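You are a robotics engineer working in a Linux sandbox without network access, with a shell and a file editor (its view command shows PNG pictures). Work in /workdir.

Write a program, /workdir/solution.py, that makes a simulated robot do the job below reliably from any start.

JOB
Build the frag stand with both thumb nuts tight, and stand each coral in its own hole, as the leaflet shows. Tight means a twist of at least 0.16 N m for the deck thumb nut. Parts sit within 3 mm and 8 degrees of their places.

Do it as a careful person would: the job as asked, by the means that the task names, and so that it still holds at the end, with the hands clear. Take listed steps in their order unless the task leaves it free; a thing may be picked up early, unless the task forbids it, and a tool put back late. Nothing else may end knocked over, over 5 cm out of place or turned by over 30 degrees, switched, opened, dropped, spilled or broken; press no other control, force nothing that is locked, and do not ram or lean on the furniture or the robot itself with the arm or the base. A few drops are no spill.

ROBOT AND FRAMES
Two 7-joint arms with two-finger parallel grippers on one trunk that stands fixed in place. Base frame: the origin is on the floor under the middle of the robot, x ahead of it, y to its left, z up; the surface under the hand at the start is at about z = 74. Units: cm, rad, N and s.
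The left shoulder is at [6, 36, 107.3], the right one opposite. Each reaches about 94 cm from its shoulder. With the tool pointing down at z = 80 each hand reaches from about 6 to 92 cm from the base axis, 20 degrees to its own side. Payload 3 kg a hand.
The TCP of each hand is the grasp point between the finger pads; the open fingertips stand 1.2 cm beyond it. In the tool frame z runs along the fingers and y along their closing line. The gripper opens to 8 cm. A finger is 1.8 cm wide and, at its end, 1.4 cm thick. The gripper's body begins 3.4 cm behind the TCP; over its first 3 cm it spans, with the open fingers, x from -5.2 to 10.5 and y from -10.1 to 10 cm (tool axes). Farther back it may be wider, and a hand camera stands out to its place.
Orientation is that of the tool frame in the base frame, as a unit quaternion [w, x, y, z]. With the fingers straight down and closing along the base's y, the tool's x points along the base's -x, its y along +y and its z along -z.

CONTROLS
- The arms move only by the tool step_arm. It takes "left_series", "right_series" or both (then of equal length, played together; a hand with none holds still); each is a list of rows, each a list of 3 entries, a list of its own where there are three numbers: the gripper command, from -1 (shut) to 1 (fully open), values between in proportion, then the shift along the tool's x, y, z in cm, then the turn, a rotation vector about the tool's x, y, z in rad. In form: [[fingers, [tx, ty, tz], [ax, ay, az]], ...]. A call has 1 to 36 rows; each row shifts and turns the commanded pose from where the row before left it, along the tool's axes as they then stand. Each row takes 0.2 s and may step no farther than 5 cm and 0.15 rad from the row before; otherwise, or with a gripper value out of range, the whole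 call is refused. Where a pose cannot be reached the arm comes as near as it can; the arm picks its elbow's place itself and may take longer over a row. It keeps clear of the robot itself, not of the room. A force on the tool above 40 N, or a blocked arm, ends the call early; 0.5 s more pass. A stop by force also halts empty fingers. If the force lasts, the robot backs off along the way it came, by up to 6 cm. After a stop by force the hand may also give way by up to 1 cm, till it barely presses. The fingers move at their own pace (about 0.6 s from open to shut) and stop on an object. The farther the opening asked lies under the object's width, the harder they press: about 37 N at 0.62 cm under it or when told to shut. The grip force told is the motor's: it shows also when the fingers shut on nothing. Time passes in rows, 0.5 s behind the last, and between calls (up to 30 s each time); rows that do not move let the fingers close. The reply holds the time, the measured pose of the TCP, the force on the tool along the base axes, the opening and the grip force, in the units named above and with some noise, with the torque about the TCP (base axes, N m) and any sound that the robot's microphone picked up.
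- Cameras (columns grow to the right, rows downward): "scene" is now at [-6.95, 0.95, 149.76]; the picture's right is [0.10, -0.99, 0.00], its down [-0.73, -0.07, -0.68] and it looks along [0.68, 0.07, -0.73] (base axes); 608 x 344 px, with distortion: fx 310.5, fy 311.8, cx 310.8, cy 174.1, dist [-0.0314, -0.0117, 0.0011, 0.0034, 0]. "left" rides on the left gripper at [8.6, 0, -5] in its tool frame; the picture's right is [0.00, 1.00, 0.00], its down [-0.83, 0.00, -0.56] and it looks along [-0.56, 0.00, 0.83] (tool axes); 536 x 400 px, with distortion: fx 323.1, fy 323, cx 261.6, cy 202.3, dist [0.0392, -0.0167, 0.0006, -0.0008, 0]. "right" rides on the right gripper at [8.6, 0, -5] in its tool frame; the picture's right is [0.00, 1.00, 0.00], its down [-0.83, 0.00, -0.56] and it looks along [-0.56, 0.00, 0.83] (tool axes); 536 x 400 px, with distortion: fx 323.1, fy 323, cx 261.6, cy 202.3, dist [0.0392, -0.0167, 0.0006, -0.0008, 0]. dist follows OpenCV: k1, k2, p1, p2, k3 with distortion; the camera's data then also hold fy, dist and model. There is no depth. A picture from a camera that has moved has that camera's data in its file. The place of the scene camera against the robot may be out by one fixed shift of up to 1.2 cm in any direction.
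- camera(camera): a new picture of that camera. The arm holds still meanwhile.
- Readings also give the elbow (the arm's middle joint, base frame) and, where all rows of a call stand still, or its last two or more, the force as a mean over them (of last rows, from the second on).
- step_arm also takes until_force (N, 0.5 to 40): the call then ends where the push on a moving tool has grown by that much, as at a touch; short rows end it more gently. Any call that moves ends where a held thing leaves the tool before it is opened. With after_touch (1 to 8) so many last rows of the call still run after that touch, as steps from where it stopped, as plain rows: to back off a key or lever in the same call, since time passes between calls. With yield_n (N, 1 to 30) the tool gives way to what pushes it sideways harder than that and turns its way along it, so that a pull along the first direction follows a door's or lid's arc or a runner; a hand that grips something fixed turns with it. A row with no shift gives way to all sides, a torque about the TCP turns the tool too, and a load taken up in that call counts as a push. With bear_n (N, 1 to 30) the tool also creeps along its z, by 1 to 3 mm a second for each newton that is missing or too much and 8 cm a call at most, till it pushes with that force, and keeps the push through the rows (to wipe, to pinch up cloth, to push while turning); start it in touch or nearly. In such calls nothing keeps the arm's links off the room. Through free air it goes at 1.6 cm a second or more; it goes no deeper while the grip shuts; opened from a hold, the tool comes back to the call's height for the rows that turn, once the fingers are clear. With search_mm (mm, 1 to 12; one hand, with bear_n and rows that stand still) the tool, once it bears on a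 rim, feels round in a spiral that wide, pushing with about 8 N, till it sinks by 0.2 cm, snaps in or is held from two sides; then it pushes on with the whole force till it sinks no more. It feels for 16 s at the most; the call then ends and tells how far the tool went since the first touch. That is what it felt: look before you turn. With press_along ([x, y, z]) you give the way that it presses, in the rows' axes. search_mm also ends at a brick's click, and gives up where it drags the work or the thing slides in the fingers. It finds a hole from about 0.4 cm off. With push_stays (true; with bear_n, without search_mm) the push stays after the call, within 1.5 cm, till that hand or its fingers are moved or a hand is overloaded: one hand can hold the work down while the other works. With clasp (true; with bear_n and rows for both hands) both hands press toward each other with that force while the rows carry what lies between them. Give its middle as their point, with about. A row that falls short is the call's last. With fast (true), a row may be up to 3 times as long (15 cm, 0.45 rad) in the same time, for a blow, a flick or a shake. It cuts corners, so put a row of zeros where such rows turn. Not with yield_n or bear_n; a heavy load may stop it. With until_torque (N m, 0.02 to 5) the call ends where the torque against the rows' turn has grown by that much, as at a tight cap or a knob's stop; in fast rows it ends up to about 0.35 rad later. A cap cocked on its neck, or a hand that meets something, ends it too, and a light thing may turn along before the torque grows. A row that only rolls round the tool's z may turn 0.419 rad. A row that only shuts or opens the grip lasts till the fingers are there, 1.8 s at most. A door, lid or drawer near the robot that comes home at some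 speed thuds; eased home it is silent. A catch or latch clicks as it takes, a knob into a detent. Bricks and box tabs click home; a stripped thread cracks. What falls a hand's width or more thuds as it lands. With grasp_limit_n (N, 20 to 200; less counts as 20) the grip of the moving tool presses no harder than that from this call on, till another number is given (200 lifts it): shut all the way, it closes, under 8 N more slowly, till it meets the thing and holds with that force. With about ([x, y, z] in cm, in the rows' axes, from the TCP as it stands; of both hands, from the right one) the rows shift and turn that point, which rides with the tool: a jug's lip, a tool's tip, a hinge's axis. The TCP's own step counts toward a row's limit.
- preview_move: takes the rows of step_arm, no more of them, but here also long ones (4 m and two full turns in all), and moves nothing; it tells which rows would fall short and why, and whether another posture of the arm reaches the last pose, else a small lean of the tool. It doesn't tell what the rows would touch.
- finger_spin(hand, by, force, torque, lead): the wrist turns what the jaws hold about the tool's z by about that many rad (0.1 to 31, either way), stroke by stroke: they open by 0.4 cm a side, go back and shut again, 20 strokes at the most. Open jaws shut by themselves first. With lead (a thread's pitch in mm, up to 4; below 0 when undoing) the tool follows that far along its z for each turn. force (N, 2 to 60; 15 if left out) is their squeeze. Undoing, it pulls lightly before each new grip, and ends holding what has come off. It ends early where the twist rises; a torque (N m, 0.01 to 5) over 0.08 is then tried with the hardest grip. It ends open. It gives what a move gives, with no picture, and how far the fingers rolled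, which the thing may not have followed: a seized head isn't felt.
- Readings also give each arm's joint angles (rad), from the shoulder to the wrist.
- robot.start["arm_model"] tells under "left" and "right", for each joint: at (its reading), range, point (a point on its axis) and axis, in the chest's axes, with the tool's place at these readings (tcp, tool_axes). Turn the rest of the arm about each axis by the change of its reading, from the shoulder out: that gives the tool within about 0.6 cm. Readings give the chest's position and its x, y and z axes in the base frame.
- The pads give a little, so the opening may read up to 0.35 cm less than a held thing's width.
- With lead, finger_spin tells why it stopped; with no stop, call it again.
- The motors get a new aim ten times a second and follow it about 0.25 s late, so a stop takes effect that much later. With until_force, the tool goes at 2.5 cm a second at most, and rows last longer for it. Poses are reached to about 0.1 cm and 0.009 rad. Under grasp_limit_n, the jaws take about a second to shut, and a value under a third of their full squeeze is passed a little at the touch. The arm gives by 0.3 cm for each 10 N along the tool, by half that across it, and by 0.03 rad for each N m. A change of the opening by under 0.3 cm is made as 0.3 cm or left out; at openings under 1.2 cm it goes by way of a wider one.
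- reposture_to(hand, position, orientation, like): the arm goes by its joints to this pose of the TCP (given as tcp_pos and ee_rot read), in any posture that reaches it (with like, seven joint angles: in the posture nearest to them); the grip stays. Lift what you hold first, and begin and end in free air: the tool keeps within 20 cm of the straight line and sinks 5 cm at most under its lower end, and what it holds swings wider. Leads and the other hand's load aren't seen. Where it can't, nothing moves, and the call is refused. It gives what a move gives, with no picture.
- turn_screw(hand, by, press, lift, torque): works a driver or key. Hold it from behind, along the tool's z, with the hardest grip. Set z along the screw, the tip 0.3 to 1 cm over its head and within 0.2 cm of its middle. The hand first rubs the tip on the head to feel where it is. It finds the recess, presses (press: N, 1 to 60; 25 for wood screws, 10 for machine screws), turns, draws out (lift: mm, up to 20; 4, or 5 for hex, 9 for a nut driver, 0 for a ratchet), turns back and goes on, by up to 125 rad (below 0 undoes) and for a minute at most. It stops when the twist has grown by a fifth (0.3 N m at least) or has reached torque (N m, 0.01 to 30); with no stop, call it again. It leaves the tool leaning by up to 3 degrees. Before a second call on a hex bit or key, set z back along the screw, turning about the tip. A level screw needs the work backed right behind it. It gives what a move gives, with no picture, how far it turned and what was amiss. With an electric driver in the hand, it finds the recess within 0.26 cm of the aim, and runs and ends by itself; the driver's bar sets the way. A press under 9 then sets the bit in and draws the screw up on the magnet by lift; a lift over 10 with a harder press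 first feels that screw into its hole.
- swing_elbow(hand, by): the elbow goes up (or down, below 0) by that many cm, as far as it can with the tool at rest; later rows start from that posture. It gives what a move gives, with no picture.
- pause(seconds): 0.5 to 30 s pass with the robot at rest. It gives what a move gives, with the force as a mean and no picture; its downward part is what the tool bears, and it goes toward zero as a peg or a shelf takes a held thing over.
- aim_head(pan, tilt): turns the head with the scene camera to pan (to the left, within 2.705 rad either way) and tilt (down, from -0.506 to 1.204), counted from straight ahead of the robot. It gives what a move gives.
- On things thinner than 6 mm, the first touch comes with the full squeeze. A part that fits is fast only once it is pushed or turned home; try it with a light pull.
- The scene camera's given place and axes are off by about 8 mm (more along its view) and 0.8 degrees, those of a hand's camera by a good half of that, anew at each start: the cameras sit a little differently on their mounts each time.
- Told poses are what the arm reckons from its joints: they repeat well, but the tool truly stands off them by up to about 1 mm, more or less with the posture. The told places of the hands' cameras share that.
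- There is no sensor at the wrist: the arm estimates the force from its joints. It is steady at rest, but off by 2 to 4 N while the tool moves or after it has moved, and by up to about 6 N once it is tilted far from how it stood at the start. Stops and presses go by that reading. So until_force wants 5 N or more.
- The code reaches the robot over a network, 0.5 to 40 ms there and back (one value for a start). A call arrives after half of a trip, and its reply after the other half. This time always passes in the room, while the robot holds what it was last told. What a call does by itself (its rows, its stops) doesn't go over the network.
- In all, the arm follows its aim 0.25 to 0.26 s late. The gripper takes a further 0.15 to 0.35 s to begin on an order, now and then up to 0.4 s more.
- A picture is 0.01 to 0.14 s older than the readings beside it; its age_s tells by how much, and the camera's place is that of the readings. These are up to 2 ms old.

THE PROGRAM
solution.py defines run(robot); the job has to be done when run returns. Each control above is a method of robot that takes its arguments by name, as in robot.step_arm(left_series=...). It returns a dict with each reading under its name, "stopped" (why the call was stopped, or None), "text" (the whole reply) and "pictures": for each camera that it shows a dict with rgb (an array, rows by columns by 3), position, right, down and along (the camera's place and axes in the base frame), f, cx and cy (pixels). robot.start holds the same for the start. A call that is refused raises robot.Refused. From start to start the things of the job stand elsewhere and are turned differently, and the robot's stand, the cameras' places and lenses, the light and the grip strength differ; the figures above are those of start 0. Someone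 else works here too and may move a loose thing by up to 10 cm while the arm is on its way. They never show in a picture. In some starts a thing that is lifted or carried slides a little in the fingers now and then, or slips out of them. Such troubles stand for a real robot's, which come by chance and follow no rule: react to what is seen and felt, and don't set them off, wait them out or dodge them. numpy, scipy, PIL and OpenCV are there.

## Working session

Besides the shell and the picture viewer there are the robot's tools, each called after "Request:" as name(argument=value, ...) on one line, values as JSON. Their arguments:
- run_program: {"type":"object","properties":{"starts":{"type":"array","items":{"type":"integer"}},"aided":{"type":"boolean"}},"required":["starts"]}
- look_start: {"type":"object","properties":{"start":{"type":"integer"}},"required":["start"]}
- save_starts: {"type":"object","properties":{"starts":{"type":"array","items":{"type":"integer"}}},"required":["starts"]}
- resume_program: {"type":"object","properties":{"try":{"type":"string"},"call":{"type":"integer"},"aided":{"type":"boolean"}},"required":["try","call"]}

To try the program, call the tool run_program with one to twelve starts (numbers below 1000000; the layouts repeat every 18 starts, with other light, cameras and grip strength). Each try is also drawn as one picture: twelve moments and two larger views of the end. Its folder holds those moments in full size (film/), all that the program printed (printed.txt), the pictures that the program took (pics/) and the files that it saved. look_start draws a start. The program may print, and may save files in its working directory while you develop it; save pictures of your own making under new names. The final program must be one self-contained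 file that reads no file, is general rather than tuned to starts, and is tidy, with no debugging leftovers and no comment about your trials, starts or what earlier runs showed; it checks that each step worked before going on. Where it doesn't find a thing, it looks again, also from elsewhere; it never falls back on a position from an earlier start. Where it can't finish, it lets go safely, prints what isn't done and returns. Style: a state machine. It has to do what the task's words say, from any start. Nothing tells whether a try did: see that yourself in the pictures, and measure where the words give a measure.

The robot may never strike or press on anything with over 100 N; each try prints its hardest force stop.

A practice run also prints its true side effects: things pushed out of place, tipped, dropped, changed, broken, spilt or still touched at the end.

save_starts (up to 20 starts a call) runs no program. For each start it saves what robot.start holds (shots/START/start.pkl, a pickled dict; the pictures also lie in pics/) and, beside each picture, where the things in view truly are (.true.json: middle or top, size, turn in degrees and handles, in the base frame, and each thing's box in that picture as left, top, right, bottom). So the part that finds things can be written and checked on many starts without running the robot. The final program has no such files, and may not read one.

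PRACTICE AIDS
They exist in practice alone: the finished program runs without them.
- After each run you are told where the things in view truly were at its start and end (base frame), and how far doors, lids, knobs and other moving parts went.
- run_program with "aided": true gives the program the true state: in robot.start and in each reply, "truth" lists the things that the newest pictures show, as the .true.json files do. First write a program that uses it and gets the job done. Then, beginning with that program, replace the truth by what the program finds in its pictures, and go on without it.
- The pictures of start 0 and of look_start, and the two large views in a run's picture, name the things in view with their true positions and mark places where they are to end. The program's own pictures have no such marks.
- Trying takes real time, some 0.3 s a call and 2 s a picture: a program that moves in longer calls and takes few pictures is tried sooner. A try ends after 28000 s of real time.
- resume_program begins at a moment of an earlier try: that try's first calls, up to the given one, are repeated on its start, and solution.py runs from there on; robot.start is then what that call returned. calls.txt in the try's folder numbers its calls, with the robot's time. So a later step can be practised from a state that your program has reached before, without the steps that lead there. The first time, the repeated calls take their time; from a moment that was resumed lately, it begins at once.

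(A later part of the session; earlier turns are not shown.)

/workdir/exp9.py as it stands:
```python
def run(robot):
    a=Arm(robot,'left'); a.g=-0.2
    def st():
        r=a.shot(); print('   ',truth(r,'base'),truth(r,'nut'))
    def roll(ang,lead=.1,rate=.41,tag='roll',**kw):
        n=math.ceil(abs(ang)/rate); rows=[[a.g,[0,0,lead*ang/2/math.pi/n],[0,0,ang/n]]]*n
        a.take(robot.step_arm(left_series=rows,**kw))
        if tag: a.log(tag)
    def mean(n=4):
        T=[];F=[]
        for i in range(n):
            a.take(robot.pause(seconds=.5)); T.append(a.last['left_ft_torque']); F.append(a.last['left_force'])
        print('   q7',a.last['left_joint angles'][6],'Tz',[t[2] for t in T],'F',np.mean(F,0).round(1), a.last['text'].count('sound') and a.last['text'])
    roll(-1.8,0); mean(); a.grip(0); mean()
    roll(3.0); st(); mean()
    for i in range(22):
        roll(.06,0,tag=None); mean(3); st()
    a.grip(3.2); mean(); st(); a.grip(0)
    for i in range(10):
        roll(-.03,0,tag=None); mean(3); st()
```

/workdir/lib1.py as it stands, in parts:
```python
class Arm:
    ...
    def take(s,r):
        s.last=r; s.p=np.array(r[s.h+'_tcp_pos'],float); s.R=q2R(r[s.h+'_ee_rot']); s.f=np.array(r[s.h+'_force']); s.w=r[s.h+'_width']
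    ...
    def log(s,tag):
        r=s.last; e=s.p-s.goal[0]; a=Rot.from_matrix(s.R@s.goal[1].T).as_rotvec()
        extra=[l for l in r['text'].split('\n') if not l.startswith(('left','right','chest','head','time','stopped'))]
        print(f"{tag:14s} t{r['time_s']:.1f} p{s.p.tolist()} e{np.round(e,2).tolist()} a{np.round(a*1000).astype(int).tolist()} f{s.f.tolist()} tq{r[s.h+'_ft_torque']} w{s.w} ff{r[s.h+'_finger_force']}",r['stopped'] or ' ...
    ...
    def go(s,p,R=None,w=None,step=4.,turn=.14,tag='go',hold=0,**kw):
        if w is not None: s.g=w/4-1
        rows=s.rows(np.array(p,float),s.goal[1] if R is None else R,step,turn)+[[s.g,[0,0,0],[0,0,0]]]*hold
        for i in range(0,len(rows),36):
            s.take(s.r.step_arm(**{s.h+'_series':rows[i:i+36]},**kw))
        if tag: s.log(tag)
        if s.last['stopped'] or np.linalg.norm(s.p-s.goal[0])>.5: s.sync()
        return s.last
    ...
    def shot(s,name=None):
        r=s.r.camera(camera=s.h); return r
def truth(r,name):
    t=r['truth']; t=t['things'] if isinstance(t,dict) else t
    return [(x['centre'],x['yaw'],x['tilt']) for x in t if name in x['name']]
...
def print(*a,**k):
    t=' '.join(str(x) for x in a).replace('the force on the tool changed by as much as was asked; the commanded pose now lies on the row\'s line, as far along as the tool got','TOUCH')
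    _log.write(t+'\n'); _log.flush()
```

```bash
cd /workdir && cat runs/013_start0/log.txt | cut -c1-200; ls runs/010_start0; tail -12 runs/010_start0/printed.txt | cut -c1-400
```

```text
roll           t164.4 p[66.38, 20.49, 83.01] e[0.0, 0.05, 0.0] a[-1, 5, 1811] f[-0.2, 0.3, 2.3] tq[-0.01, 0.02, 0.03] w3.19 ff0.0  
   q7 1.861 Tz [0.02, 0.03, 0.02, 0.02] F [-0.6  0.8  0.1] 0
grip           t169.4 p[66.35, 20.42, 83.03] e[-0.03, -0.02, 0.02] a[-3, 3, 1804] f[-0.7, 0.5, -0.2] tq[0.01, -0.03, 0.01] w2.41 ff36.6  
   q7 1.861 Tz [0.01, 0.02, 0.0, 0.01] F [-1.7  0.5  0.2] 0
roll           t175.6 p[66.35, 20.45, 83.0] e[-0.03, 0.01, -0.01] a[3, 1, -1194] f[-4.9, 0.2, 6.5] tq[-0.05, -0.08, 0.25] w2.41 ff37.3  
    [([69.0, 6.8, 78.3], -66.0, 0)] [([66.4, 20.4, 82.6], -7.0, 0)]
   q7 -0.808 Tz [0.21, 0.21, 0.21, 0.19] F [-2.5 -0.5  4.2] 0
   q7 -0.86 Tz [0.24, 0.26, 0.23] F [-0.8  1.   3.3] 0
    [([69.0, 6.8, 78.3], -66.0, 0)] [([66.4, 20.4, 82.6], -11.0, 0)]
   q7 -0.911 Tz [0.29, 0.3, 0.3] F [0.4 1.7 3.4] 0
    [([69.0, 6.8, 78.3], -66.0, 0)] [([66.4, 20.4, 82.6], -14.0, 0)]
   q7 -0.958 Tz [0.42, 0.39, 0.39] F [-0.6 -0.7  3.7] 0
    [([68.9, 6.8, 78.3], -66.0, 0)] [([66.4, 20.5, 82.6], -17.0, 0)]
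   q7 -1.016 Tz [0.41, 0.37, 0.39] F [-0.6  0.4  3.8] 0
    [([68.9, 6.8, 78.3], -66.0, 0)] [([66.4, 20.4, 82.6], -21.0, 0)]
   q7 -1.066 Tz [0.41, 0.38, 0.42] F [-0.9  0.3  4. ] 0
    [([68.9, 6.8, 78.3], -66.0, 0)] [([66.4, 20.5, 82.6], -24.0, 0)]
   q7 -1.121 Tz [0.37, 0.35, 0.36] F [-0.9  1.9  4.5] 0
    [([68.9, 6.8, 78.3], -66.0, 0)] [([66.4, 20.5, 82.6], -28.0, 0)]
   q7 -1.173 Tz [0.39, 0.38, 0.31] F [-0.5  0.8  3.9] 0
    [([68.9, 6.8, 78.3], -66.0, 0)] [([66.4, 20.5, 82.6], -31.0, 0)]
   q7 -1.23 Tz [0.18, 0.17, 0.23] F [-0.4  0.3  3.1] 0
    [([68.9, 6.8, 78.3], -66.0, 0)] [([66.4, 20.5, 82.6], -35.0, 0)]
   q7 -1.281 Tz [0.36, 0.27, 0.33] F [-0.5  1.9  4.8] 0
    [([68.9, 6.8, 78.3], -66.0, 0)] [([66.4, 20.5, 82.6], -38.0, 0)]
   q7 -1.332 Tz [0.26, 0.35, 0.29] F [-0.2  0.3  1.5] 0
    [([68.8, 6.8, 78.3], -66.0, 0)] [([66.4, 20.5, 82.6], -41.0, 0)]
   q7 -1.388 Tz [0.3, 0.23, 0.18] F [-0.7  1.7  3.5] 0
    [([68.8, 6.8, 78.3], -66.0, 0)] [([66.4, 20.5, 82.6], -44.0, 0)]
   q7 -1.44 Tz [0.4, 0.13, 0.28] F [1.  2.  1.7] 0
    [([68.7, 6.8, 78.3], -67.0, 0)] [([66.4, 20.5, 82.6], -47.0, 0)]
   q7 -1.492 Tz [0.4, 0.41, 0.22] F [-1.6 -0.3  4.7] 0
    [([68.7, 6.8, 78.3], -67.0, 0)] [([66.4, 20.5, 82.6], -50.0, 0)]
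   q7 -1.546 Tz [0.45, 0.24, 0.2] F [-0.3  1.9  4.4] 0
    [([68.5, 6.8, 78.3], -67.0, 0)] [([66.4, 20.5, 82.6], -53.0, 0)]
   q7 -1.604 Tz [0.33, 0.22, 0.06] F [-0.1  1.   3.4] 0
    [([68.5, 6.7, 78.3], -68.0, 0)] [([66.4, 20.5, 82.6], -56.0, 0)]
   q7 -1.655 Tz [0.19, 0.03, 0.15] F [-1.6 -0.8  2. ] 0
    [([68.4, 6.8, 78.3], -68.0, 0)] [([66.4, 20.5, 82.6], -59.0, 0)]
   q7 -1.71 Tz [0.23, 0.01, 0.12] F [-1.8 -0.7  1.9] 0
    [([68.2, 6.7, 78.3], -69.0, 0)] [([66.4, 20.5, 82.6], -61.0, 0)]
   q7 -1.765 Tz [0.15, 0.08, 0.05] F [-2.2  1.   2.4] 0
    [([68.1, 6.7, 78.3], -69.0, 0)] [([66.4, 20.5, 82.6], -64.0, 0)]
   q7 -1.813 Tz [0.31, 0.21, 0.21] F [-2.8  4.3  2.7] 0
    [([67.6, 6.7, 78.3], -72.0, 0)] [([66.4, 20.6, 82.6], -67.0, 0)]
   q7 -1.869 Tz [0.23, 0.11, 0.11] F [-2.  -1.3  2.9] 0
    [([67.1, 6.5, 78.4], -73.0, 0)] [([66.4, 20.4, 82.6], -70.0, 0)]
   q7 -1.923 Tz [0.23, 0.36, 0.3] F [-1.4 -0.4  3.5] 0
    [([66.5, 6.6, 78.3], -76.0, 0)] [([66.4, 20.5, 82.6], -73.0, 0)]
   q7 -1.972 Tz [0.17, 0.22, 0.09] F [-2.7  2.4  4.1] 0
    [([66.0, 6.6, 78.3], -78.0, 0)] [([66.4, 20.5, 82.6], -76.0, 0)]
grip           t265.8 p[66.34, 20.5, 82.98] e[-0.04, 0.06, -0.03] a[1, -2, -2512] f[-1.0, 0.0, -1.0] tq[0.0, -0.16, 0.04] w3.19 ff0.0  
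   q7 -1.972 Tz [0.04, 0.04, 0.04, 0.03] F [-1.  0. -1.] 0
    [([65.9, 6.6, 78.3], -78.0, 0)] [([66.3, 20.5, 82.6], -76.0, 0)]
grip           t271.1 p[66.33, 20.5, 82.98] e[-0.05, 0.06, -0.03] a[1, -2, -2512] f[-1.2, 1.2, -0.8] tq[-0.07, -0.32, 0.02] w2.38 ff36.7  
   q7 -1.953 Tz [-0.28, -0.17, -0.1] F [-5.7  2.5  2.6] 0
    [([66.0, 6.6, 78.4], -78.0, 0)] [([66.4, 20.5, 82.6], -74.0, 0)]
   q7 -1.927 Tz [-0.09, -0.09, -0.13] F [-4.1  2.7  1.8] 0
    [([66.0, 6.6, 78.3], -78.0, 0)] [([66.4, 20.5, 82.6], -73.0, 0)]
   q7 -1.897 Tz [-0.24, 0.07, 0.0] F [-1.2  1.   1.2] 0
    [([66.1, 6.6, 78.3], -77.0, 0)] [([66.3, 20.5, 82.6], -71.0, 0)]
   q7 -1.871 Tz [0.02, -0.13, -0.11] F [-4.2  0.6  4.7] 0
    [([66.2, 6.6, 78.4], -77.0, 0)] [([66.4, 20.5, 82.6], -69.0, 0)]
   q7 -1.845 Tz [-0.14, 0.04, -0.15] F [-0.9  0.1  2.1] 0
    [([66.2, 6.6, 78.3], -77.0, 0)] [([66.3, 20.5, 82.6], -67.0, 0)]
   q7 -1.819 Tz [-0.2, -0.12, -0.12] F [-4.1  0.8  4.4] 0
    [([66.5, 6.5, 78.3], -76.0, 0)] [([66.4, 20.4, 82.6], -66.0, 0)]
   q7 -1.789 Tz [-0.14, -0.24, 0.02] F [-0.1 -0.8  2. ] 0
    [([66.7, 6.5, 78.3], -75.0, 0)] [([66.3, 20.4, 82.6], -64.0, 0)]
   q7 -1.766 Tz [-0.23, -0.06, -0.21] F [-4.5 -0.2  4.4] 0
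    [([66.9, 6.5, 78.4], -74.0, 0)] [([66.4, 20.4, 82.6], -62.0, 0)]
   q7 -1.738 Tz [-0.03, -0.13, -0.12] F [-5.2  0.4  4. ] 0
    [([67.2, 6.6, 78.4], -73.0, 0)] [([66.3, 20.5, 82.6], -60.0, 0)]
   q7 -1.71 Tz [-0.3, -0.04, -0.17] F [-4.1  0.3  4.5] 0
    [([67.5, 6.6, 78.4], -72.0, 0)] [([66.4, 20.4, 82.6], -59.0, 0)]
calls.txt
film
film.png
log.txt
pics
printed.txt
solution.py
```

```bash
cd /workdir && tail -12 runs/010_start0/log.txt | cut -c1-520; sed -i 's/    roll(-1.8,0); mean(); a.grip(0); mean()/    a.go(a.p+[0,0,.5]); roll(-1.8,0); mean(); a.grip(0); mean()/; s/if tag: a.log(tag)/if tag or len(a.last["text"].split("\\n"))>N0[0]: a.log(tag or "x")\n        N0[0]=min(N0[0],len(a.last["text"].split("\\n")))/; s/^def run(robot):/N0=[99]\ndef run(robot):/; s/range(22)/range(26)/; s/roll(.06,0,tag=None); mean(3)/roll(.05,0,tag=None); mean(2)/; s/range(10)/range(4)/' exp9.py && cat lib0.py lib1.py exp9.py > solution.py
```

```text
[([68.7, 6.3, 78.3], -65.0, 0)] [([66.3, 2.5, 78.7], -170.0, 0)]
polyp by head
go             t97.6 p[72.82, -13.28, 77.9] e[0.02, 0.02, 0.0] a[1, 2, -3] f[0.9, -2.0, -1.3] tq[0.32, 0.03, 0.01] w4.41 ff0.0  
grip           t99.2 p[72.84, -13.3, 77.89] e[0.04, 0.0, -0.01] a[-6, 2, -3] f[1.6, 0.1, -1.8] tq[0.1, 0.04, 0.03] w2.61 ff36.7  
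[([72.8, -13.2, 76.1], -105.0, 1)]
[([72.7, -13.2, 90.1], -105.0, 1)]
go             t106.7 p[62.45, 11.86, 81.24] e[0.11, 0.03, -0.06] a[-2, -2, -5] f[0.7, -1.4, -0.9] tq[0.14, -0.04, -0.07] w2.61 ff36.9  
[([62.4, 11.8, 79.5], -13.0, 1)]
search         t113.4 p[62.53, 11.4, 79.27] e[0.19, -0.43, -2.03] a[1, -4, -5] f[1.8, 0.0, 0.2] tq[0.09, 0.13, -0.03] w2.61 ff36.8 stopped in row 4 (right hand): it sank and bears again, or is held from two sides; the commanded pose is now the measured one ['the right tool went since the first touch: [0.07, -0.45, -1.6]']
[([68.7, 6.3, 78.3], -65.0, 0)] [([62.4, 11.3, 77.5], -13.0, 0)]
grip           t114.6 p[62.53, 11.4, 79.27] e[0.0, 0.0, 0.0] a[0, 0, 0] f[2.2, 0.2, -0.7] tq[0.06, 0.14, -0.06] w3.8 ff0.0  
[([68.7, 6.3, 78.3], -65.0, 0)] [([62.4, 11.3, 77.5], -13.0, 0)]
```

Request:
resume_program(try="012_start0", call=113, aided=true)

```text
start 0: the program ran to its end; ended at 276 s after 148 calls; force stops 0; side effects: fg nut is still touched; picture: runs/014_start0/film.png
truly, at the start (base frame, cm): frag stand base middle [68.7, 6.7, 78.3], turned -66.0 degrees; upper deck middle [51.5, 2.1, 76.2], turned -87.0 degrees; deck spacer middle [55.2, 42.7, 76.0], turned -155.0 degrees; deck spacer middle [46.5, -1.0, 76.0], turned 99.0 degrees; purple branch coral middle [83.6, -20.1, 77.3], turned -142.0 degrees; green branch coral middle [64.2, -14.4, 77.3], turned 150.0 degrees; pink branch coral middle [78.8, 31.0, 77.3], turned -120.0 degrees; blue branch coral middle [58.5, -37.1, 77.3], turned -151.0 degrees; yellow branch coral middle [51.4, -16.9, 77.3], turned -61.0 degrees; red dome coral middle [52.1, 22.2, 76.2], turned -117.0 degrees; green polyp coral middle [72.8, -13.3, 76.1], turned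 -105.0 degrees; teal dome coral middle [48.2, 28.0, 76.2], turned 102.0 degrees; orange polyp coral middle [53.8, 28.0, 76.1], turned -169.0 degrees; yellow dome coral middle [50.9, -22.4, 76.2], turned 19.0 degrees; purple polyp coral middle [81.1, 39.4, 76.1], turned -93.0 degrees; deck thumb nut middle [78.4, 44.8, 74.8], turned 36.0 degrees
truly, at the end (base frame, cm): frag stand base middle [68.9, 6.9, 78.4], turned -66.0 degrees; upper deck middle [72.0, 8.4, 81.4], turned -66.0 degrees; deck spacer middle [66.3, 20.5, 79.0], turned -154.0 degrees; deck spacer middle [77.5, -4.1, 79.0], turned 96.0 degrees; purple branch coral middle [83.6, -20.1, 77.3], turned -142.0 degrees; green branch coral middle [64.2, -14.4, 77.3], turned 150.0 degrees; blue branch coral middle [58.5, -37.1, 77.3], turned -151.0 degrees; yellow branch coral middle [51.4, -16.9, 77.3], turned -61.0 degrees; red dome coral middle [52.1, 22.2, 76.2], turned -117.0 degrees; green polyp coral middle [72.8, -13.3, 76.1], turned -105.0 degrees; teal dome coral middle [48.2, 28.0, 76.2], turned 102.0 degrees; orange polyp coral middle [53.8, 28.0, 76.1], turned -169.0 degrees; yellow dome coral middle [50.9, -22.4, 76.2], turned 19.0 degrees; purple polyp coral middle [81.1, 39.4, 76.1], turned -93.0 degrees; deck thumb nut middle [66.4, 20.6, 82.6], turned -58.0 degrees; deck thumb nut middle [52.2, -32.6, 74.8], turned -42.0 degrees
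```

```bash
cd /workdir && cat runs/014_start0/log.txt | cut -c1-200 | paste -sd' ' | sed 's/   q7/\nq7/g; s/grip /\ngrip /g; s/roll /\nroll /g'
```

```text
go             t163.6 p[66.38, 20.44, 83.5] e[0.0, 0.0, -0.01] a[0, 0, 0] f[-1.6, 1.4, 0.6] tq[-0.1, -0.19, -0.06] w3.19 ff0.1   
roll           t165.1 p[66.41, 20.42, 83.51] e[0.03, -0.02, 0.0] a[-1, 5, 1808] f[0.1, 0.8, -0.3] tq[-0.1, 0.08, 0.06] w3.19 ff0.1   
q7 1.864 Tz [0.08, 0.06, 0.07, 0.07] F [-1.   0.5  0.6] 0 
grip           t170.3 p[66.4, 20.4, 83.5] e[0.02, -0.04, -0.01] a[-1, 5, 1801] f[-0.7, 0.6, 0.8] tq[0.0, -0.03, 0.08] w2.41 ff36.9   
q7 1.864 Tz [0.07, 0.07, 0.07, 0.08] F [-0.9  0.6  0.8] 0 
roll           t176.6 p[66.33, 20.47, 83.44] e[-0.05, 0.03, -0.07] a[5, 1, -1203] f[-0.8, -0.1, 1.5] tq[0.06, -0.19, 0.0] w2.41 ff37.6       [([69.0, 6.8, 78.3], -66.0, 0)] [([66.4, 20.4, 82.6], -8.0, 0), ([52.2, -32.6, 74.8], -42.0, 0)] 
q7 -0.815 Tz [-0.03, 0.0, 0.01, -0.02] F [-0.7 -0.4  1.6] 0 
q7 -0.857 Tz [0.0, -0.03] F [-0.8  0.   0.8] 0     [([68.9, 6.8, 78.4], -65.0, 0)] [([66.3, 20.4, 82.6], -10.0, 0), ([52.2, -32.6, 74.8], -42.0, 0)] 
q7 -0.904 Tz [0.0, 0.02] F [0.6 1.8 1.7] 0     [([69.0, 6.8, 78.3], -66.0, 0)] [([66.4, 20.5, 82.6], -13.0, 0), ([52.2, -32.6, 74.8], -42.0, 0)] 
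q7 -0.951 Tz [-0.03, -0.02] F [-1.1 -0.1  0.6] 0     [([69.0, 6.8, 78.3], -65.0, 0)] [([66.4, 20.5, 82.6], -16.0, 0), ([52.2, -32.6, 74.8], -42.0, 0)] 
q7 -0.995 Tz [-0.04, -0.03] F [-2.5 -0.2 -1. ] 0     [([69.0, 6.8, 78.3], -66.0, 0)] [([66.4, 20.5, 82.6], -19.0, 0), ([52.2, -32.6, 74.8], -42.0, 0)] 
q7 -1.038 Tz [0.02, 0.01] F [-0.2 -0.2  0.8] 0     [([69.0, 6.8, 78.3], -66.0, 0)] [([66.4, 20.5, 82.6], -21.0, 0), ([52.2, -32.6, 74.8], -42.0, 0)] 
q7 -1.08 Tz [0.06, 0.0] F [-1.   0.1  1.7] 0     [([69.0, 6.8, 78.3], -65.0, 0)] [([66.4, 20.5, 82.6], -24.0, 0), ([52.2, -32.6, 74.8], -42.0, 0)] 
q7 -1.122 Tz [-0.01, -0.01] F [-0.4  2.7  0.7] 0     [([69.0, 6.8, 78.3], -65.0, 0)] [([66.4, 20.5, 82.6], -27.0, 0), ([52.2, -32.6, 74.8], -42.0, 0)] 
q7 -1.173 Tz [0.04, 0.04] F [-2.6  0.9  0.8] 0     [([69.0, 6.8, 78.4], -66.0, 0)] [([66.4, 20.5, 82.6], -30.0, 0), ([52.2, -32.6, 74.8], -42.0, 0)] 
q7 -1.208 Tz [0.09, 0.08] F [-2.   2.2  2.2] 0     [([69.0, 6.8, 78.3], -66.0, 0)] [([66.4, 20.5, 82.6], -33.0, 0), ([52.2, -32.6, 74.8], -42.0, 0)] 
q7 -1.257 Tz [0.03, 0.01] F [-0.9  1.2  0.6] 0     [([69.0, 6.8, 78.4], -66.0, 0)] [([66.4, 20.5, 82.6], -36.0, 0), ([52.2, -32.6, 74.8], -42.0, 0)] 
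q7 -1.302 Tz [0.04, 0.06] F [-0.9  1.   0.5] 0     [([68.9, 6.8, 78.3], -65.0, 0)] [([66.3, 20.5, 82.6], -38.0, 0), ([52.2, -32.6, 74.8], -42.0, 0)] 
q7 -1.344 Tz [0.11, 0.05] F [-1.  -0.6  0.8] 0     [([68.9, 6.8, 78.3], -65.0, 0)] [([66.3, 20.5, 82.6], -41.0, 0), ([52.2, -32.6, 74.8], -42.0, 0)] 
q7 -1.388 Tz [0.18, 0.14] F [-2.2  1.  -0.4] 0     [([69.0, 6.8, 78.3], -66.0, 0)] [([66.4, 20.5, 82.6], -43.0, 0), ([52.2, -32.6, 74.8], -42.0, 0)] 
q7 -1.433 Tz [0.22, 0.19] F [-3.6  0.2  2.2] 0     [([68.9, 6.8, 78.3], -66.0, 0)] [([66.4, 20.5, 82.6], -46.0, 0), ([52.2, -32.6, 74.8], -42.0, 0)] 
q7 -1.477 Tz [0.18, 0.06] F [-2.8  3.   1. ] 0     [([68.9, 6.8, 78.3], -65.0, 0)] [([66.3, 20.5, 82.6], -48.0, 0), ([52.2, -32.6, 74.8], -42.0, 0)] 
q7 -1.522 Tz [0.21, 0.06] F [-1.   3.5 -0. ] 0     [([69.0, 6.8, 78.4], -66.0, 0)] [([66.4, 20.5, 82.6], -50.0, 0), ([52.2, -32.6, 74.8], -42.0, 0)] 
q7 -1.564 Tz [0.12, 0.05] F [-3.   0.   1.8] 0     [([68.9, 6.8, 78.3], -66.0, 0)] [([66.4, 20.5, 82.6], -50.0, 0), ([52.2, -32.6, 74.8], -42.0, 0)] 
q7 -1.609 Tz [-0.01, -0.07] F [-0.9  1.   1.8] 0     [([69.0, 6.8, 78.3], -66.0, 0)] [([66.4, 20.5, 82.6], -50.0, 0), ([52.2, -32.6, 74.8], -42.0, 0)] 
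q7 -1.651 Tz [-0.01, -0.01] F [-1.8 -0.   1.2] 0     [([68.9, 6.8, 78.4], -66.0, 0)] [([66.4, 20.5, 82.6], -50.0, 0), ([52.2, -32.6, 74.8], -42.0, 0)] 
q7 -1.696 Tz [-0.03, -0.07] F [-2.7  2.6  1.3] 0     [([68.9, 6.8, 78.4], -66.0, 0)] [([66.3, 20.5, 82.6], -50.0, 0), ([52.2, -32.6, 74.8], -42.0, 0)] 
q7 -1.74 Tz [0.16, 0.16] F [-2.8  1.2  1.9] 0     [([69.0, 6.9, 78.3], -66.0, 0)] [([66.4, 20.5, 82.6], -50.0, 0), ([52.2, -32.6, 74.8], -42.0, 0)] 
q7 -1.787 Tz [0.22, 0.2] F [ 0.6 -0.4 -0.2] 0     [([69.0, 6.9, 78.3], -66.0, 0)] [([66.4, 20.5, 82.6], -52.0, 0), ([52.2, -32.6, 74.8], -42.0, 0)] 
q7 -1.829 Tz [0.15, 0.1] F [-0.1  0.2  1.2] 0     [([68.9, 6.9, 78.3], -66.0, 0)] [([66.4, 20.5, 82.6], -54.0, 0), ([52.2, -32.6, 74.8], -42.0, 0)] 
q7 -1.871 Tz [0.22, 0.35] F [-1.   0.6  0.8] 0     [([68.9, 6.9, 78.3], -66.0, 0)] [([66.4, 20.5, 82.6], -57.0, 0), ([52.2, -32.6, 74.8], -42.0, 0)] 
q7 -1.916 Tz [0.31, 0.2] F [-1.   0.6  2.4] 0     [([69.0, 6.9, 78.3], -66.0, 0)] [([66.5, 20.5, 82.6], -59.0, 0), ([52.2, -32.6, 74.8], -42.0, 0)] 
q7 -1.962 Tz [0.33, 0.15] F [0.5 1.4 1.2] 0     [([69.0, 6.9, 78.3], -66.0, 0)] [([66.5, 20.6, 82.6], -61.0, 0), ([52.2, -32.6, 74.8], -42.0, 0)] 
grip           t255.1 p[66.43, 20.5, 83.44] e[0.05, 0.06, -0.07] a[3, 1, -2490] f[0.8, 0.9, 1.0] tq[-0.22, 0.09, 0.03] w3.22 ff0.0   
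q7 -1.962 Tz [0.02, 0.04, 0.04, 0.03] F [0.7 0.9 1. ] 0     [([69.0, 6.9, 78.3], -66.0, 0)] [([66.5, 20.6, 82.6], -61.0, 0), ([52.2, -32.6, 74.8], -42.0, 0)] 
grip           t260.4 p[66.43, 20.5, 83.44] e[0.05, 0.06, -0.07] a[3, 1, -2495] f[-0.4, 1.4, 1.0] tq[0.02, 0.2, 0.16] w2.32 ff36.9   
q7 -1.941 Tz [-0.02, -0.07, 0.04] F [-0.3  0.3  0.5] 0     [([69.0, 6.9, 78.3], -66.0, 0)] [([66.4, 20.5, 82.6], -61.0, 0), ([52.2, -32.6, 74.8], -42.0, 0)] 
q7 -1.911 Tz [-0.14, -0.01, -0.02] F [-2.2  0.   1.8] 0     [([69.0, 6.9, 78.3], -66.0, 0)] [([66.4, 20.5, 82.6], -61.0, 0), ([52.2, -32.6, 74.8], -42.0, 0)] 
q7 -1.887 Tz [-0.2, 0.02, 0.05] F [-2.6 -1.1  2.3] 0     [([68.9, 6.9, 78.3], -66.0, 0)] [([66.4, 20.5, 82.6], -60.0, 0), ([52.2, -32.6, 74.8], -42.0, 0)] 
q7 -1.861 Tz [-0.05, 0.06, 0.03] F [-3.3 -0.3  3. ] 0     [([68.9, 6.9, 78.4], -66.0, 0)] [([66.4, 20.6, 82.6], -58.0, 0), ([52.2, -32.6, 74.8], -42.0, 0)]
```

```bash
cd /workdir && cat > exp10.py <<'EOF'
def run(robot):
    a=Arm(robot,'left'); a.g=-0.2
    def st():
        r=a.shot(); print('   ',truth(r,'base'),truth(r,'nut')[:1])
    a.go(a.p+[0,0,.55])
    for t,by,f in ((.25,5,15),(.25,1.5,15),(.25,1.5,15),(.3,1.5,15),(.35,1.5,15),(.45,1.5,15),(.6,1.5,15)):
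        a.take(robot.finger_spin(hand='left',by=by,lead=1.0,torque=t,force=f)); a.log('spin %g'%t); st()
EOF
cat lib0.py lib1.py exp10.py > solution.py
```

```text
(no output)
```

Request:
resume_program(try="012_start0", call=113, aided=true)

```text
start 0: the program ran to its end; ended at 292 s after 15 calls; force stops 0; side effects: none; picture: runs/015_start0/film.png
truly, at the start (base frame, cm): frag stand base middle [68.7, 6.7, 78.3], turned -66.0 degrees; upper deck middle [51.5, 2.1, 76.2], turned -87.0 degrees; deck spacer middle [55.2, 42.7, 76.0], turned -155.0 degrees; deck spacer middle [46.5, -1.0, 76.0], turned 99.0 degrees; purple branch coral middle [83.6, -20.1, 77.3], turned -142.0 degrees; green branch coral middle [64.2, -14.4, 77.3], turned 150.0 degrees; pink branch coral middle [78.8, 31.0, 77.3], turned -120.0 degrees; blue branch coral middle [58.5, -37.1, 77.3], turned -151.0 degrees; yellow branch coral middle [51.4, -16.9, 77.3], turned -61.0 degrees; red dome coral middle [52.1, 22.2, 76.2], turned -117.0 degrees; green polyp coral middle [72.8, -13.3, 76.1], turned -105.0 degrees; teal dome coral middle [48.2, 28.0, 76.2], turned 102.0 degrees; orange polyp coral middle [53.8, 28.0, 76.1], turned -169.0 degrees; yellow dome coral middle [50.9, -22.4, 76.2], turned 19.0 degrees; purple polyp coral middle [81.1, 39.4, 76.1], turned -93.0 degrees; deck thumb nut middle [78.4, 44.8, 74.8], turned 36.0 degrees
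truly, at the end (base frame, cm): frag stand base middle [68.9, 6.9, 78.3], turned -66.0 degrees; upper deck middle [72.0, 8.4, 81.4], turned -66.0 degrees; deck spacer middle [66.3, 20.5, 79.0], turned -154.0 degrees; deck spacer middle [77.4, -4.1, 79.0], turned 96.0 degrees; purple branch coral middle [83.6, -20.1, 77.3], turned -142.0 degrees; green branch coral middle [64.2, -14.4, 77.3], turned 150.0 degrees; blue branch coral middle [58.5, -37.1, 77.3], turned -151.0 degrees; yellow branch coral middle [51.4, -16.9, 77.3], turned -61.0 degrees; red dome coral middle [52.1, 22.2, 76.2], turned -117.0 degrees; green polyp coral middle [72.8, -13.3, 76.1], turned -105.0 degrees; teal dome coral middle [48.2, 28.0, 76.2], turned 102.0 degrees; orange polyp coral middle [53.8, 28.0, 76.1], turned -169.0 degrees; yellow dome coral middle [50.9, -22.4, 76.2], turned 19.0 degrees; purple polyp coral middle [81.1, 39.4, 76.1], turned -93.0 degrees; deck thumb nut middle [66.4, 20.6, 82.6], turned -59.0 degrees; deck thumb nut middle [52.2, -32.6, 74.8], turned -42.0 degrees
```

```bash
cd /workdir && cat runs/015_start0/log.txt | cut -c1-400
```

```text
go             t163.6 p[66.39, 20.45, 83.53] e[0.01, 0.01, -0.03] a[0, 0, 0] f[-1.6, 1.4, 0.8] tq[-0.09, -0.2, -0.06] w3.19 ff0.1  
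spin 0.25      t182.5 p[66.25, 20.48, 83.51] e[-0.13, 0.04, -0.05] a[-11, 3, 2712] f[0.5, 0.3, -0.7] tq[-0.04, 0.14, -0.01] w3.86 ff0.1 the twist at the wrist rose to the torque asked for ['fingers rolled: 3.718', 'strokes: 3']
    [([69.0, 6.8, 78.3], -66.0, 0)] [([66.4, 20.5, 82.6], -53.0, 0)]
spin 0.25      t195.1 p[66.27, 20.48, 83.5] e[-0.11, 0.04, -0.06] a[-10, 3, 2670] f[-0.3, 0.1, 1.2] tq[0.02, 0.04, 0.03] w3.74 ff0.1 the twist at the wrist rose to the torque asked for ['fingers rolled: 0.035', 'strokes: 2']
    [([69.0, 6.8, 78.3], -66.0, 0)] [([66.4, 20.5, 82.6], -55.0, 0)]
spin 0.25      t207.8 p[66.27, 20.48, 83.5] e[-0.11, 0.04, -0.06] a[-10, 3, 2637] f[0.0, 0.0, 0.8] tq[-0.04, 0.08, 0.04] w3.74 ff0.0 the twist at the wrist rose to the torque asked for ['fingers rolled: 0.035', 'strokes: 2']
    [([69.0, 6.8, 78.3], -66.0, 0)] [([66.4, 20.5, 82.6], -57.0, 0)]
spin 0.3       t230.8 p[66.27, 20.53, 83.48] e[-0.11, 0.09, -0.08] a[-14, 7, 2193] f[-2.7, 1.0, 1.2] tq[-0.14, -0.29, -0.01] w3.71 ff0.0  ['fingers rolled: 1.501', 'strokes: 3']
    [([68.9, 6.8, 78.3], -66.0, 0)] [([66.4, 20.5, 82.6], -57.0, 0)]
spin 0.35      t254.0 p[66.34, 20.6, 83.49] e[-0.04, 0.16, -0.07] a[-20, 11, 2789] f[-2.0, 1.9, 0.4] tq[-0.27, -0.21, -0.07] w3.8 ff0.0  ['fingers rolled: 1.501', 'strokes: 2']
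    [([68.9, 7.0, 78.3], -66.0, 0)] [([66.4, 20.6, 82.6], -58.0, 0)]
spin 0.45      t269.6 p[66.3, 20.62, 83.54] e[-0.08, 0.18, -0.02] a[-22, 10, 2330] f[-0.3, -0.6, 1.1] tq[0.05, 0.05, 0.09] w3.83 ff0.0  ['fingers rolled: 1.501', 'strokes: 2']
    [([68.9, 6.9, 78.3], -66.0, 0)] [([66.4, 20.6, 82.6], -58.0, 0)]
spin 0.6       t291.5 p[66.38, 20.53, 83.58] e[0.0, 0.09, 0.02] a[-30, 7, 2923] f[-1.0, 1.2, 0.0] tq[-0.25, -0.04, 0.09] w3.83 ff0.1  ['fingers rolled: 1.501', 'strokes: 2']
    [([68.9, 6.9, 78.3], -66.0, 0)] [([66.4, 20.6, 82.6], -59.0, 0)]
```

```bash
cd /workdir
cat tmp/cam.py tmp/tile.py; ls runs/011_start37/pics | head -60; python3 -c "
import pickle
d=pickle.load(open('runs/011_start37/data.pkl','rb'))
for x in d: print(x['cam'],x['tag'],x['pic']['position'],x['pic']['along'])
print(d[0]['truth'] if not isinstance(d[0]['truth'],dict) else d[0]['truth'].keys())
" | cut -c1-900; python3 -c "import scipy,cv2,numpy,sys;print(sys.version,scipy.__version__,cv2.__version__,numpy.__version__)"
```

```text
import json, numpy as np, cv2
class Cam:
        path=path.replace('.png','').replace('.json','')
        j=json.load(open(path+'.json')); s.j=j
        s.img=cv2.imread(path+'.png')
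        s.p=np.array(j['position']); s.R=np.array([j['right'],j['down'],j['along']]).T
        s.K=np.array([[j['f'],0,j['cx']],[0,j['fy'],j['cy']],[0,0,1]]); s.d=np.array(j['dist'],float)
    def proj(s,P):
        P=(np.atleast_2d(P)-s.p)@s.R
        return cv2.projectPoints(P.astype(float),np.zeros(3),np.zeros(3),s.K,s.d)[0].reshape(-1,2)
    def rays(s,uv):
        n=cv2.undistortPoints(np.array(uv,float).reshape(-1,1,2),s.K,s.d).reshape(-1,2)
        return np.c_[n,np.ones(len(n))]@s.R.T
    def ortho(s,o,u,v,ur,vr,res=0.02,grid=1.0):
        us=np.arange(ur[0],ur[1],res); vs=np.arange(vr[1],vr[0],-res)
        U,V=np.meshgrid(us,vs)
        P=np.array(o)+U[...,None]*np.array(u)+V[...,None]*np.array(v)
        Q=(P.reshape(-1,3)-s.p)@s.R
        x=Q[:,0]/Q[:,2];y=Q[:,1]/Q[:,2];r2=x*x+y*y;k1,k2,p1,p2,k3=s.d
        f=1+k1*r2+k2*r2*r2
        xd=x*f+2*p1*x*y+p2*(r2+2*x*x); yd=y*f+p1*(r2+2*y*y)+2*p2*x*y
        m=np.stack([xd*s.K[0,0]+s.K[0,2],yd*s.K[1,1]+s.K[1,2]],1).reshape(*U.shape,2).astype(np.float32)
        im=cv2.remap(s.img,m,None,cv2.INTER_CUBIC)
        if grid:
            ov=im.copy()
            for a in np.arange(np.ceil(ur[0]),ur[1],grid):
                c=int(round((a-ur[0])/res)); cv2.line(ov,(c,0),(c,im.shape[0]),(0,255,255),1); cv2.putText(im,f'{a:g}',(c+2,12),0,.4,(0,0,255),1);cv2.putText(ov,f'{a:g}',(c+2,12),0,.4,(0,0,255),1)
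            for a in np.arange(np.ceil(vr[0]),vr[1],grid):
                c=int(round((vr[1]-a)/res)); cv2.line(ov,(0,c),(im.shape[1],c),(0,255,255),1); cv2.putText(im,f'{a:g}',(2,c-2),0,.4,(0,0,255),1);cv2.putText(ov,f'{a:g}',(2,c-2),0,.4,(0,0,255),1)
            im=cv2.addWeighted(im,.7,ov,.3,0)
        return im
import cv2, numpy as np, sys
# usage: tile.py out cols scale rot180 files...
out=sys.argv[1]; cols=int(sys.argv[2]); sc=float(sys.argv[3]); rot=int(sys.argv[4])
ims=[]
for f in sys.argv[5:]:
    im=cv2.imread(f)
    if rot and 'scene' not in f: im=im[::-1,::-1].copy()
    im=cv2.resize(im,None,fx=sc,fy=sc,interpolation=cv2.INTER_CUBIC if sc>1 else cv2.INTER_AREA)
    cv2.putText(im,f.split('/')[-1][:-4],(3,14),0,0.5,(0,255,255),1)
    ims.append(im)
H=max(i.shape[0] for i in ims); W=max(i.shape[1] for i in ims)
ims=[cv2.copyMakeBorder(i,0,H-i.shape[0],0,W-i.shape[1],0) for i in ims]
while len(ims)%cols: ims.append(np.zeros_like(ims[0]))
cv2.imwrite(out,np.vstack([np.hstack(ims[i:i+cols]) for i in range(0,len(ims),cols)]))
000_left.json
000_left.png
000_right.json
000_right.png
000_scene.json
000_scene.png
002_left.json
002_left.png
003_right.json
003_right.png
004_scene.json
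004_scene.png
006_left.json
006_left.png
007_right.json
007_right.png
009_left.json
009_left.png
010_right.json
010_right.png
013_left.json
013_left.png
014_right.json
014_right.png
016_left.json
016_left.png
017_right.json
017_right.png
left s [ 38.15  42.13 110.24] [ 0.4362 -0.0064 -0.8998]
right s [ 38.13 -41.89 110.14] [ 0.4324 -0.0011 -0.9017]
scene  [ -7.38  -0.44 149.18] [ 0.6325 -0.0309 -0.7739]
left s [ 57.22  51.27 106.38] [ 0.1565 -0.4035 -0.9015]
right s [ 57.07 -51.25 106.17] [ 0.1561  0.4039 -0.9014]
left s [ 65.33  30.74 107.41] [ 0.2882 -0.0283 -0.9571]
right s [ 65.16 -30.46 107.21] [ 0.2908  0.0284 -0.9564]
left s [ 55.54  15.24 103.95] [ 0.261   0.3995 -0.8788]
right s [ 55.74 -15.02 103.75] [ 0.2579 -0.4035 -0.8779]
left s [ 37.09  18.08 104.67] [ 0.6032  0.0012 -0.7976]
right s [ 37.04 -17.81 104.42] [ 0.6062  0.002  -0.7953]
[{'name': 'frag stand base', 'centre': [55.3, -9.8, 78.3], 'size': [30.0, 12.4, 8.7], 'yaw': -74.0, 'tilt': 0, 'foot_top_z': [74.0, 82.7]}, {'name': 'upper deck', 'centre': [41.1, -12.1, 76.2], 'size': [30.0, 5.0, 0.8], 'yaw': -80.0, 'tilt': 0, 'foot_top_z': [75.8, 76.6]}, {'name': 'deck spacer', 'centre': [70.9, 3.3, 76.0], 'size': [2.2, 2.1, 4.0], 'yaw': 119.0, 'tilt': 0, 'foot_top_z': [74.0, 78.0]}, {'name': 'deck spacer', 'centre': [48.1, -38.3, 76.0], 'size': [2.2, 2.1, 4.0], 'yaw': -4.0, 'tilt': 0, 'foot_top_z': [74.0, 78.0]}, {'name': 'purple branch coral', 'centre': [44.1, -45.9, 77.3], 'size': [3.0, 3.0, 6.5], 'yaw': -97.0, 'tilt': 0, 'foot_top_z': [74.0, 80.5]}, {'name': 'green branch coral', 'centre': [71.8, -33.6, 77.3], 'size': [3.1, 3.0, 6.5], 'yaw': -129.0, 'tilt': 0, 'foot_top_z': [74.0, 80.5]}, {'name': 'pink branch coral', 'centre': [41.6, 13.0, 77.3], 'size': [3.0, 3.0
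3.13.15 (main, Aug  5 2026, 12:25:43) [GCC 15.3.0] 1.16.1 4.12.0 2.3.5
```

```bash
cd /workdir && python3 tmp/tile.py tmp/a.png 3 1 1 runs/011_start48/pics/00{2,3,6,7,9}_*.png runs/011_start48/pics/01{0,3,4,6}_*.png && python3 - <<'EOF'
import pickle,glob,cv2,numpy as np
ims=[]
for s in range(0,36,1):
    im=cv2.imread(f'shots/{s}/pics/000_right.png')[::-1,::-1]
    im=cv2.resize(im,None,fx=.5,fy=.5,interpolation=cv2.INTER_AREA).copy(); cv2.putText(im,str(s),(3,14),0,.5,(0,255,255),1); ims.append(im)
cv2.imwrite('tmp/b.png',np.vstack([np.hstack(ims[i:i+6]) for i in range(0,36,6)]))
EOF
```

```text
(no output)
```

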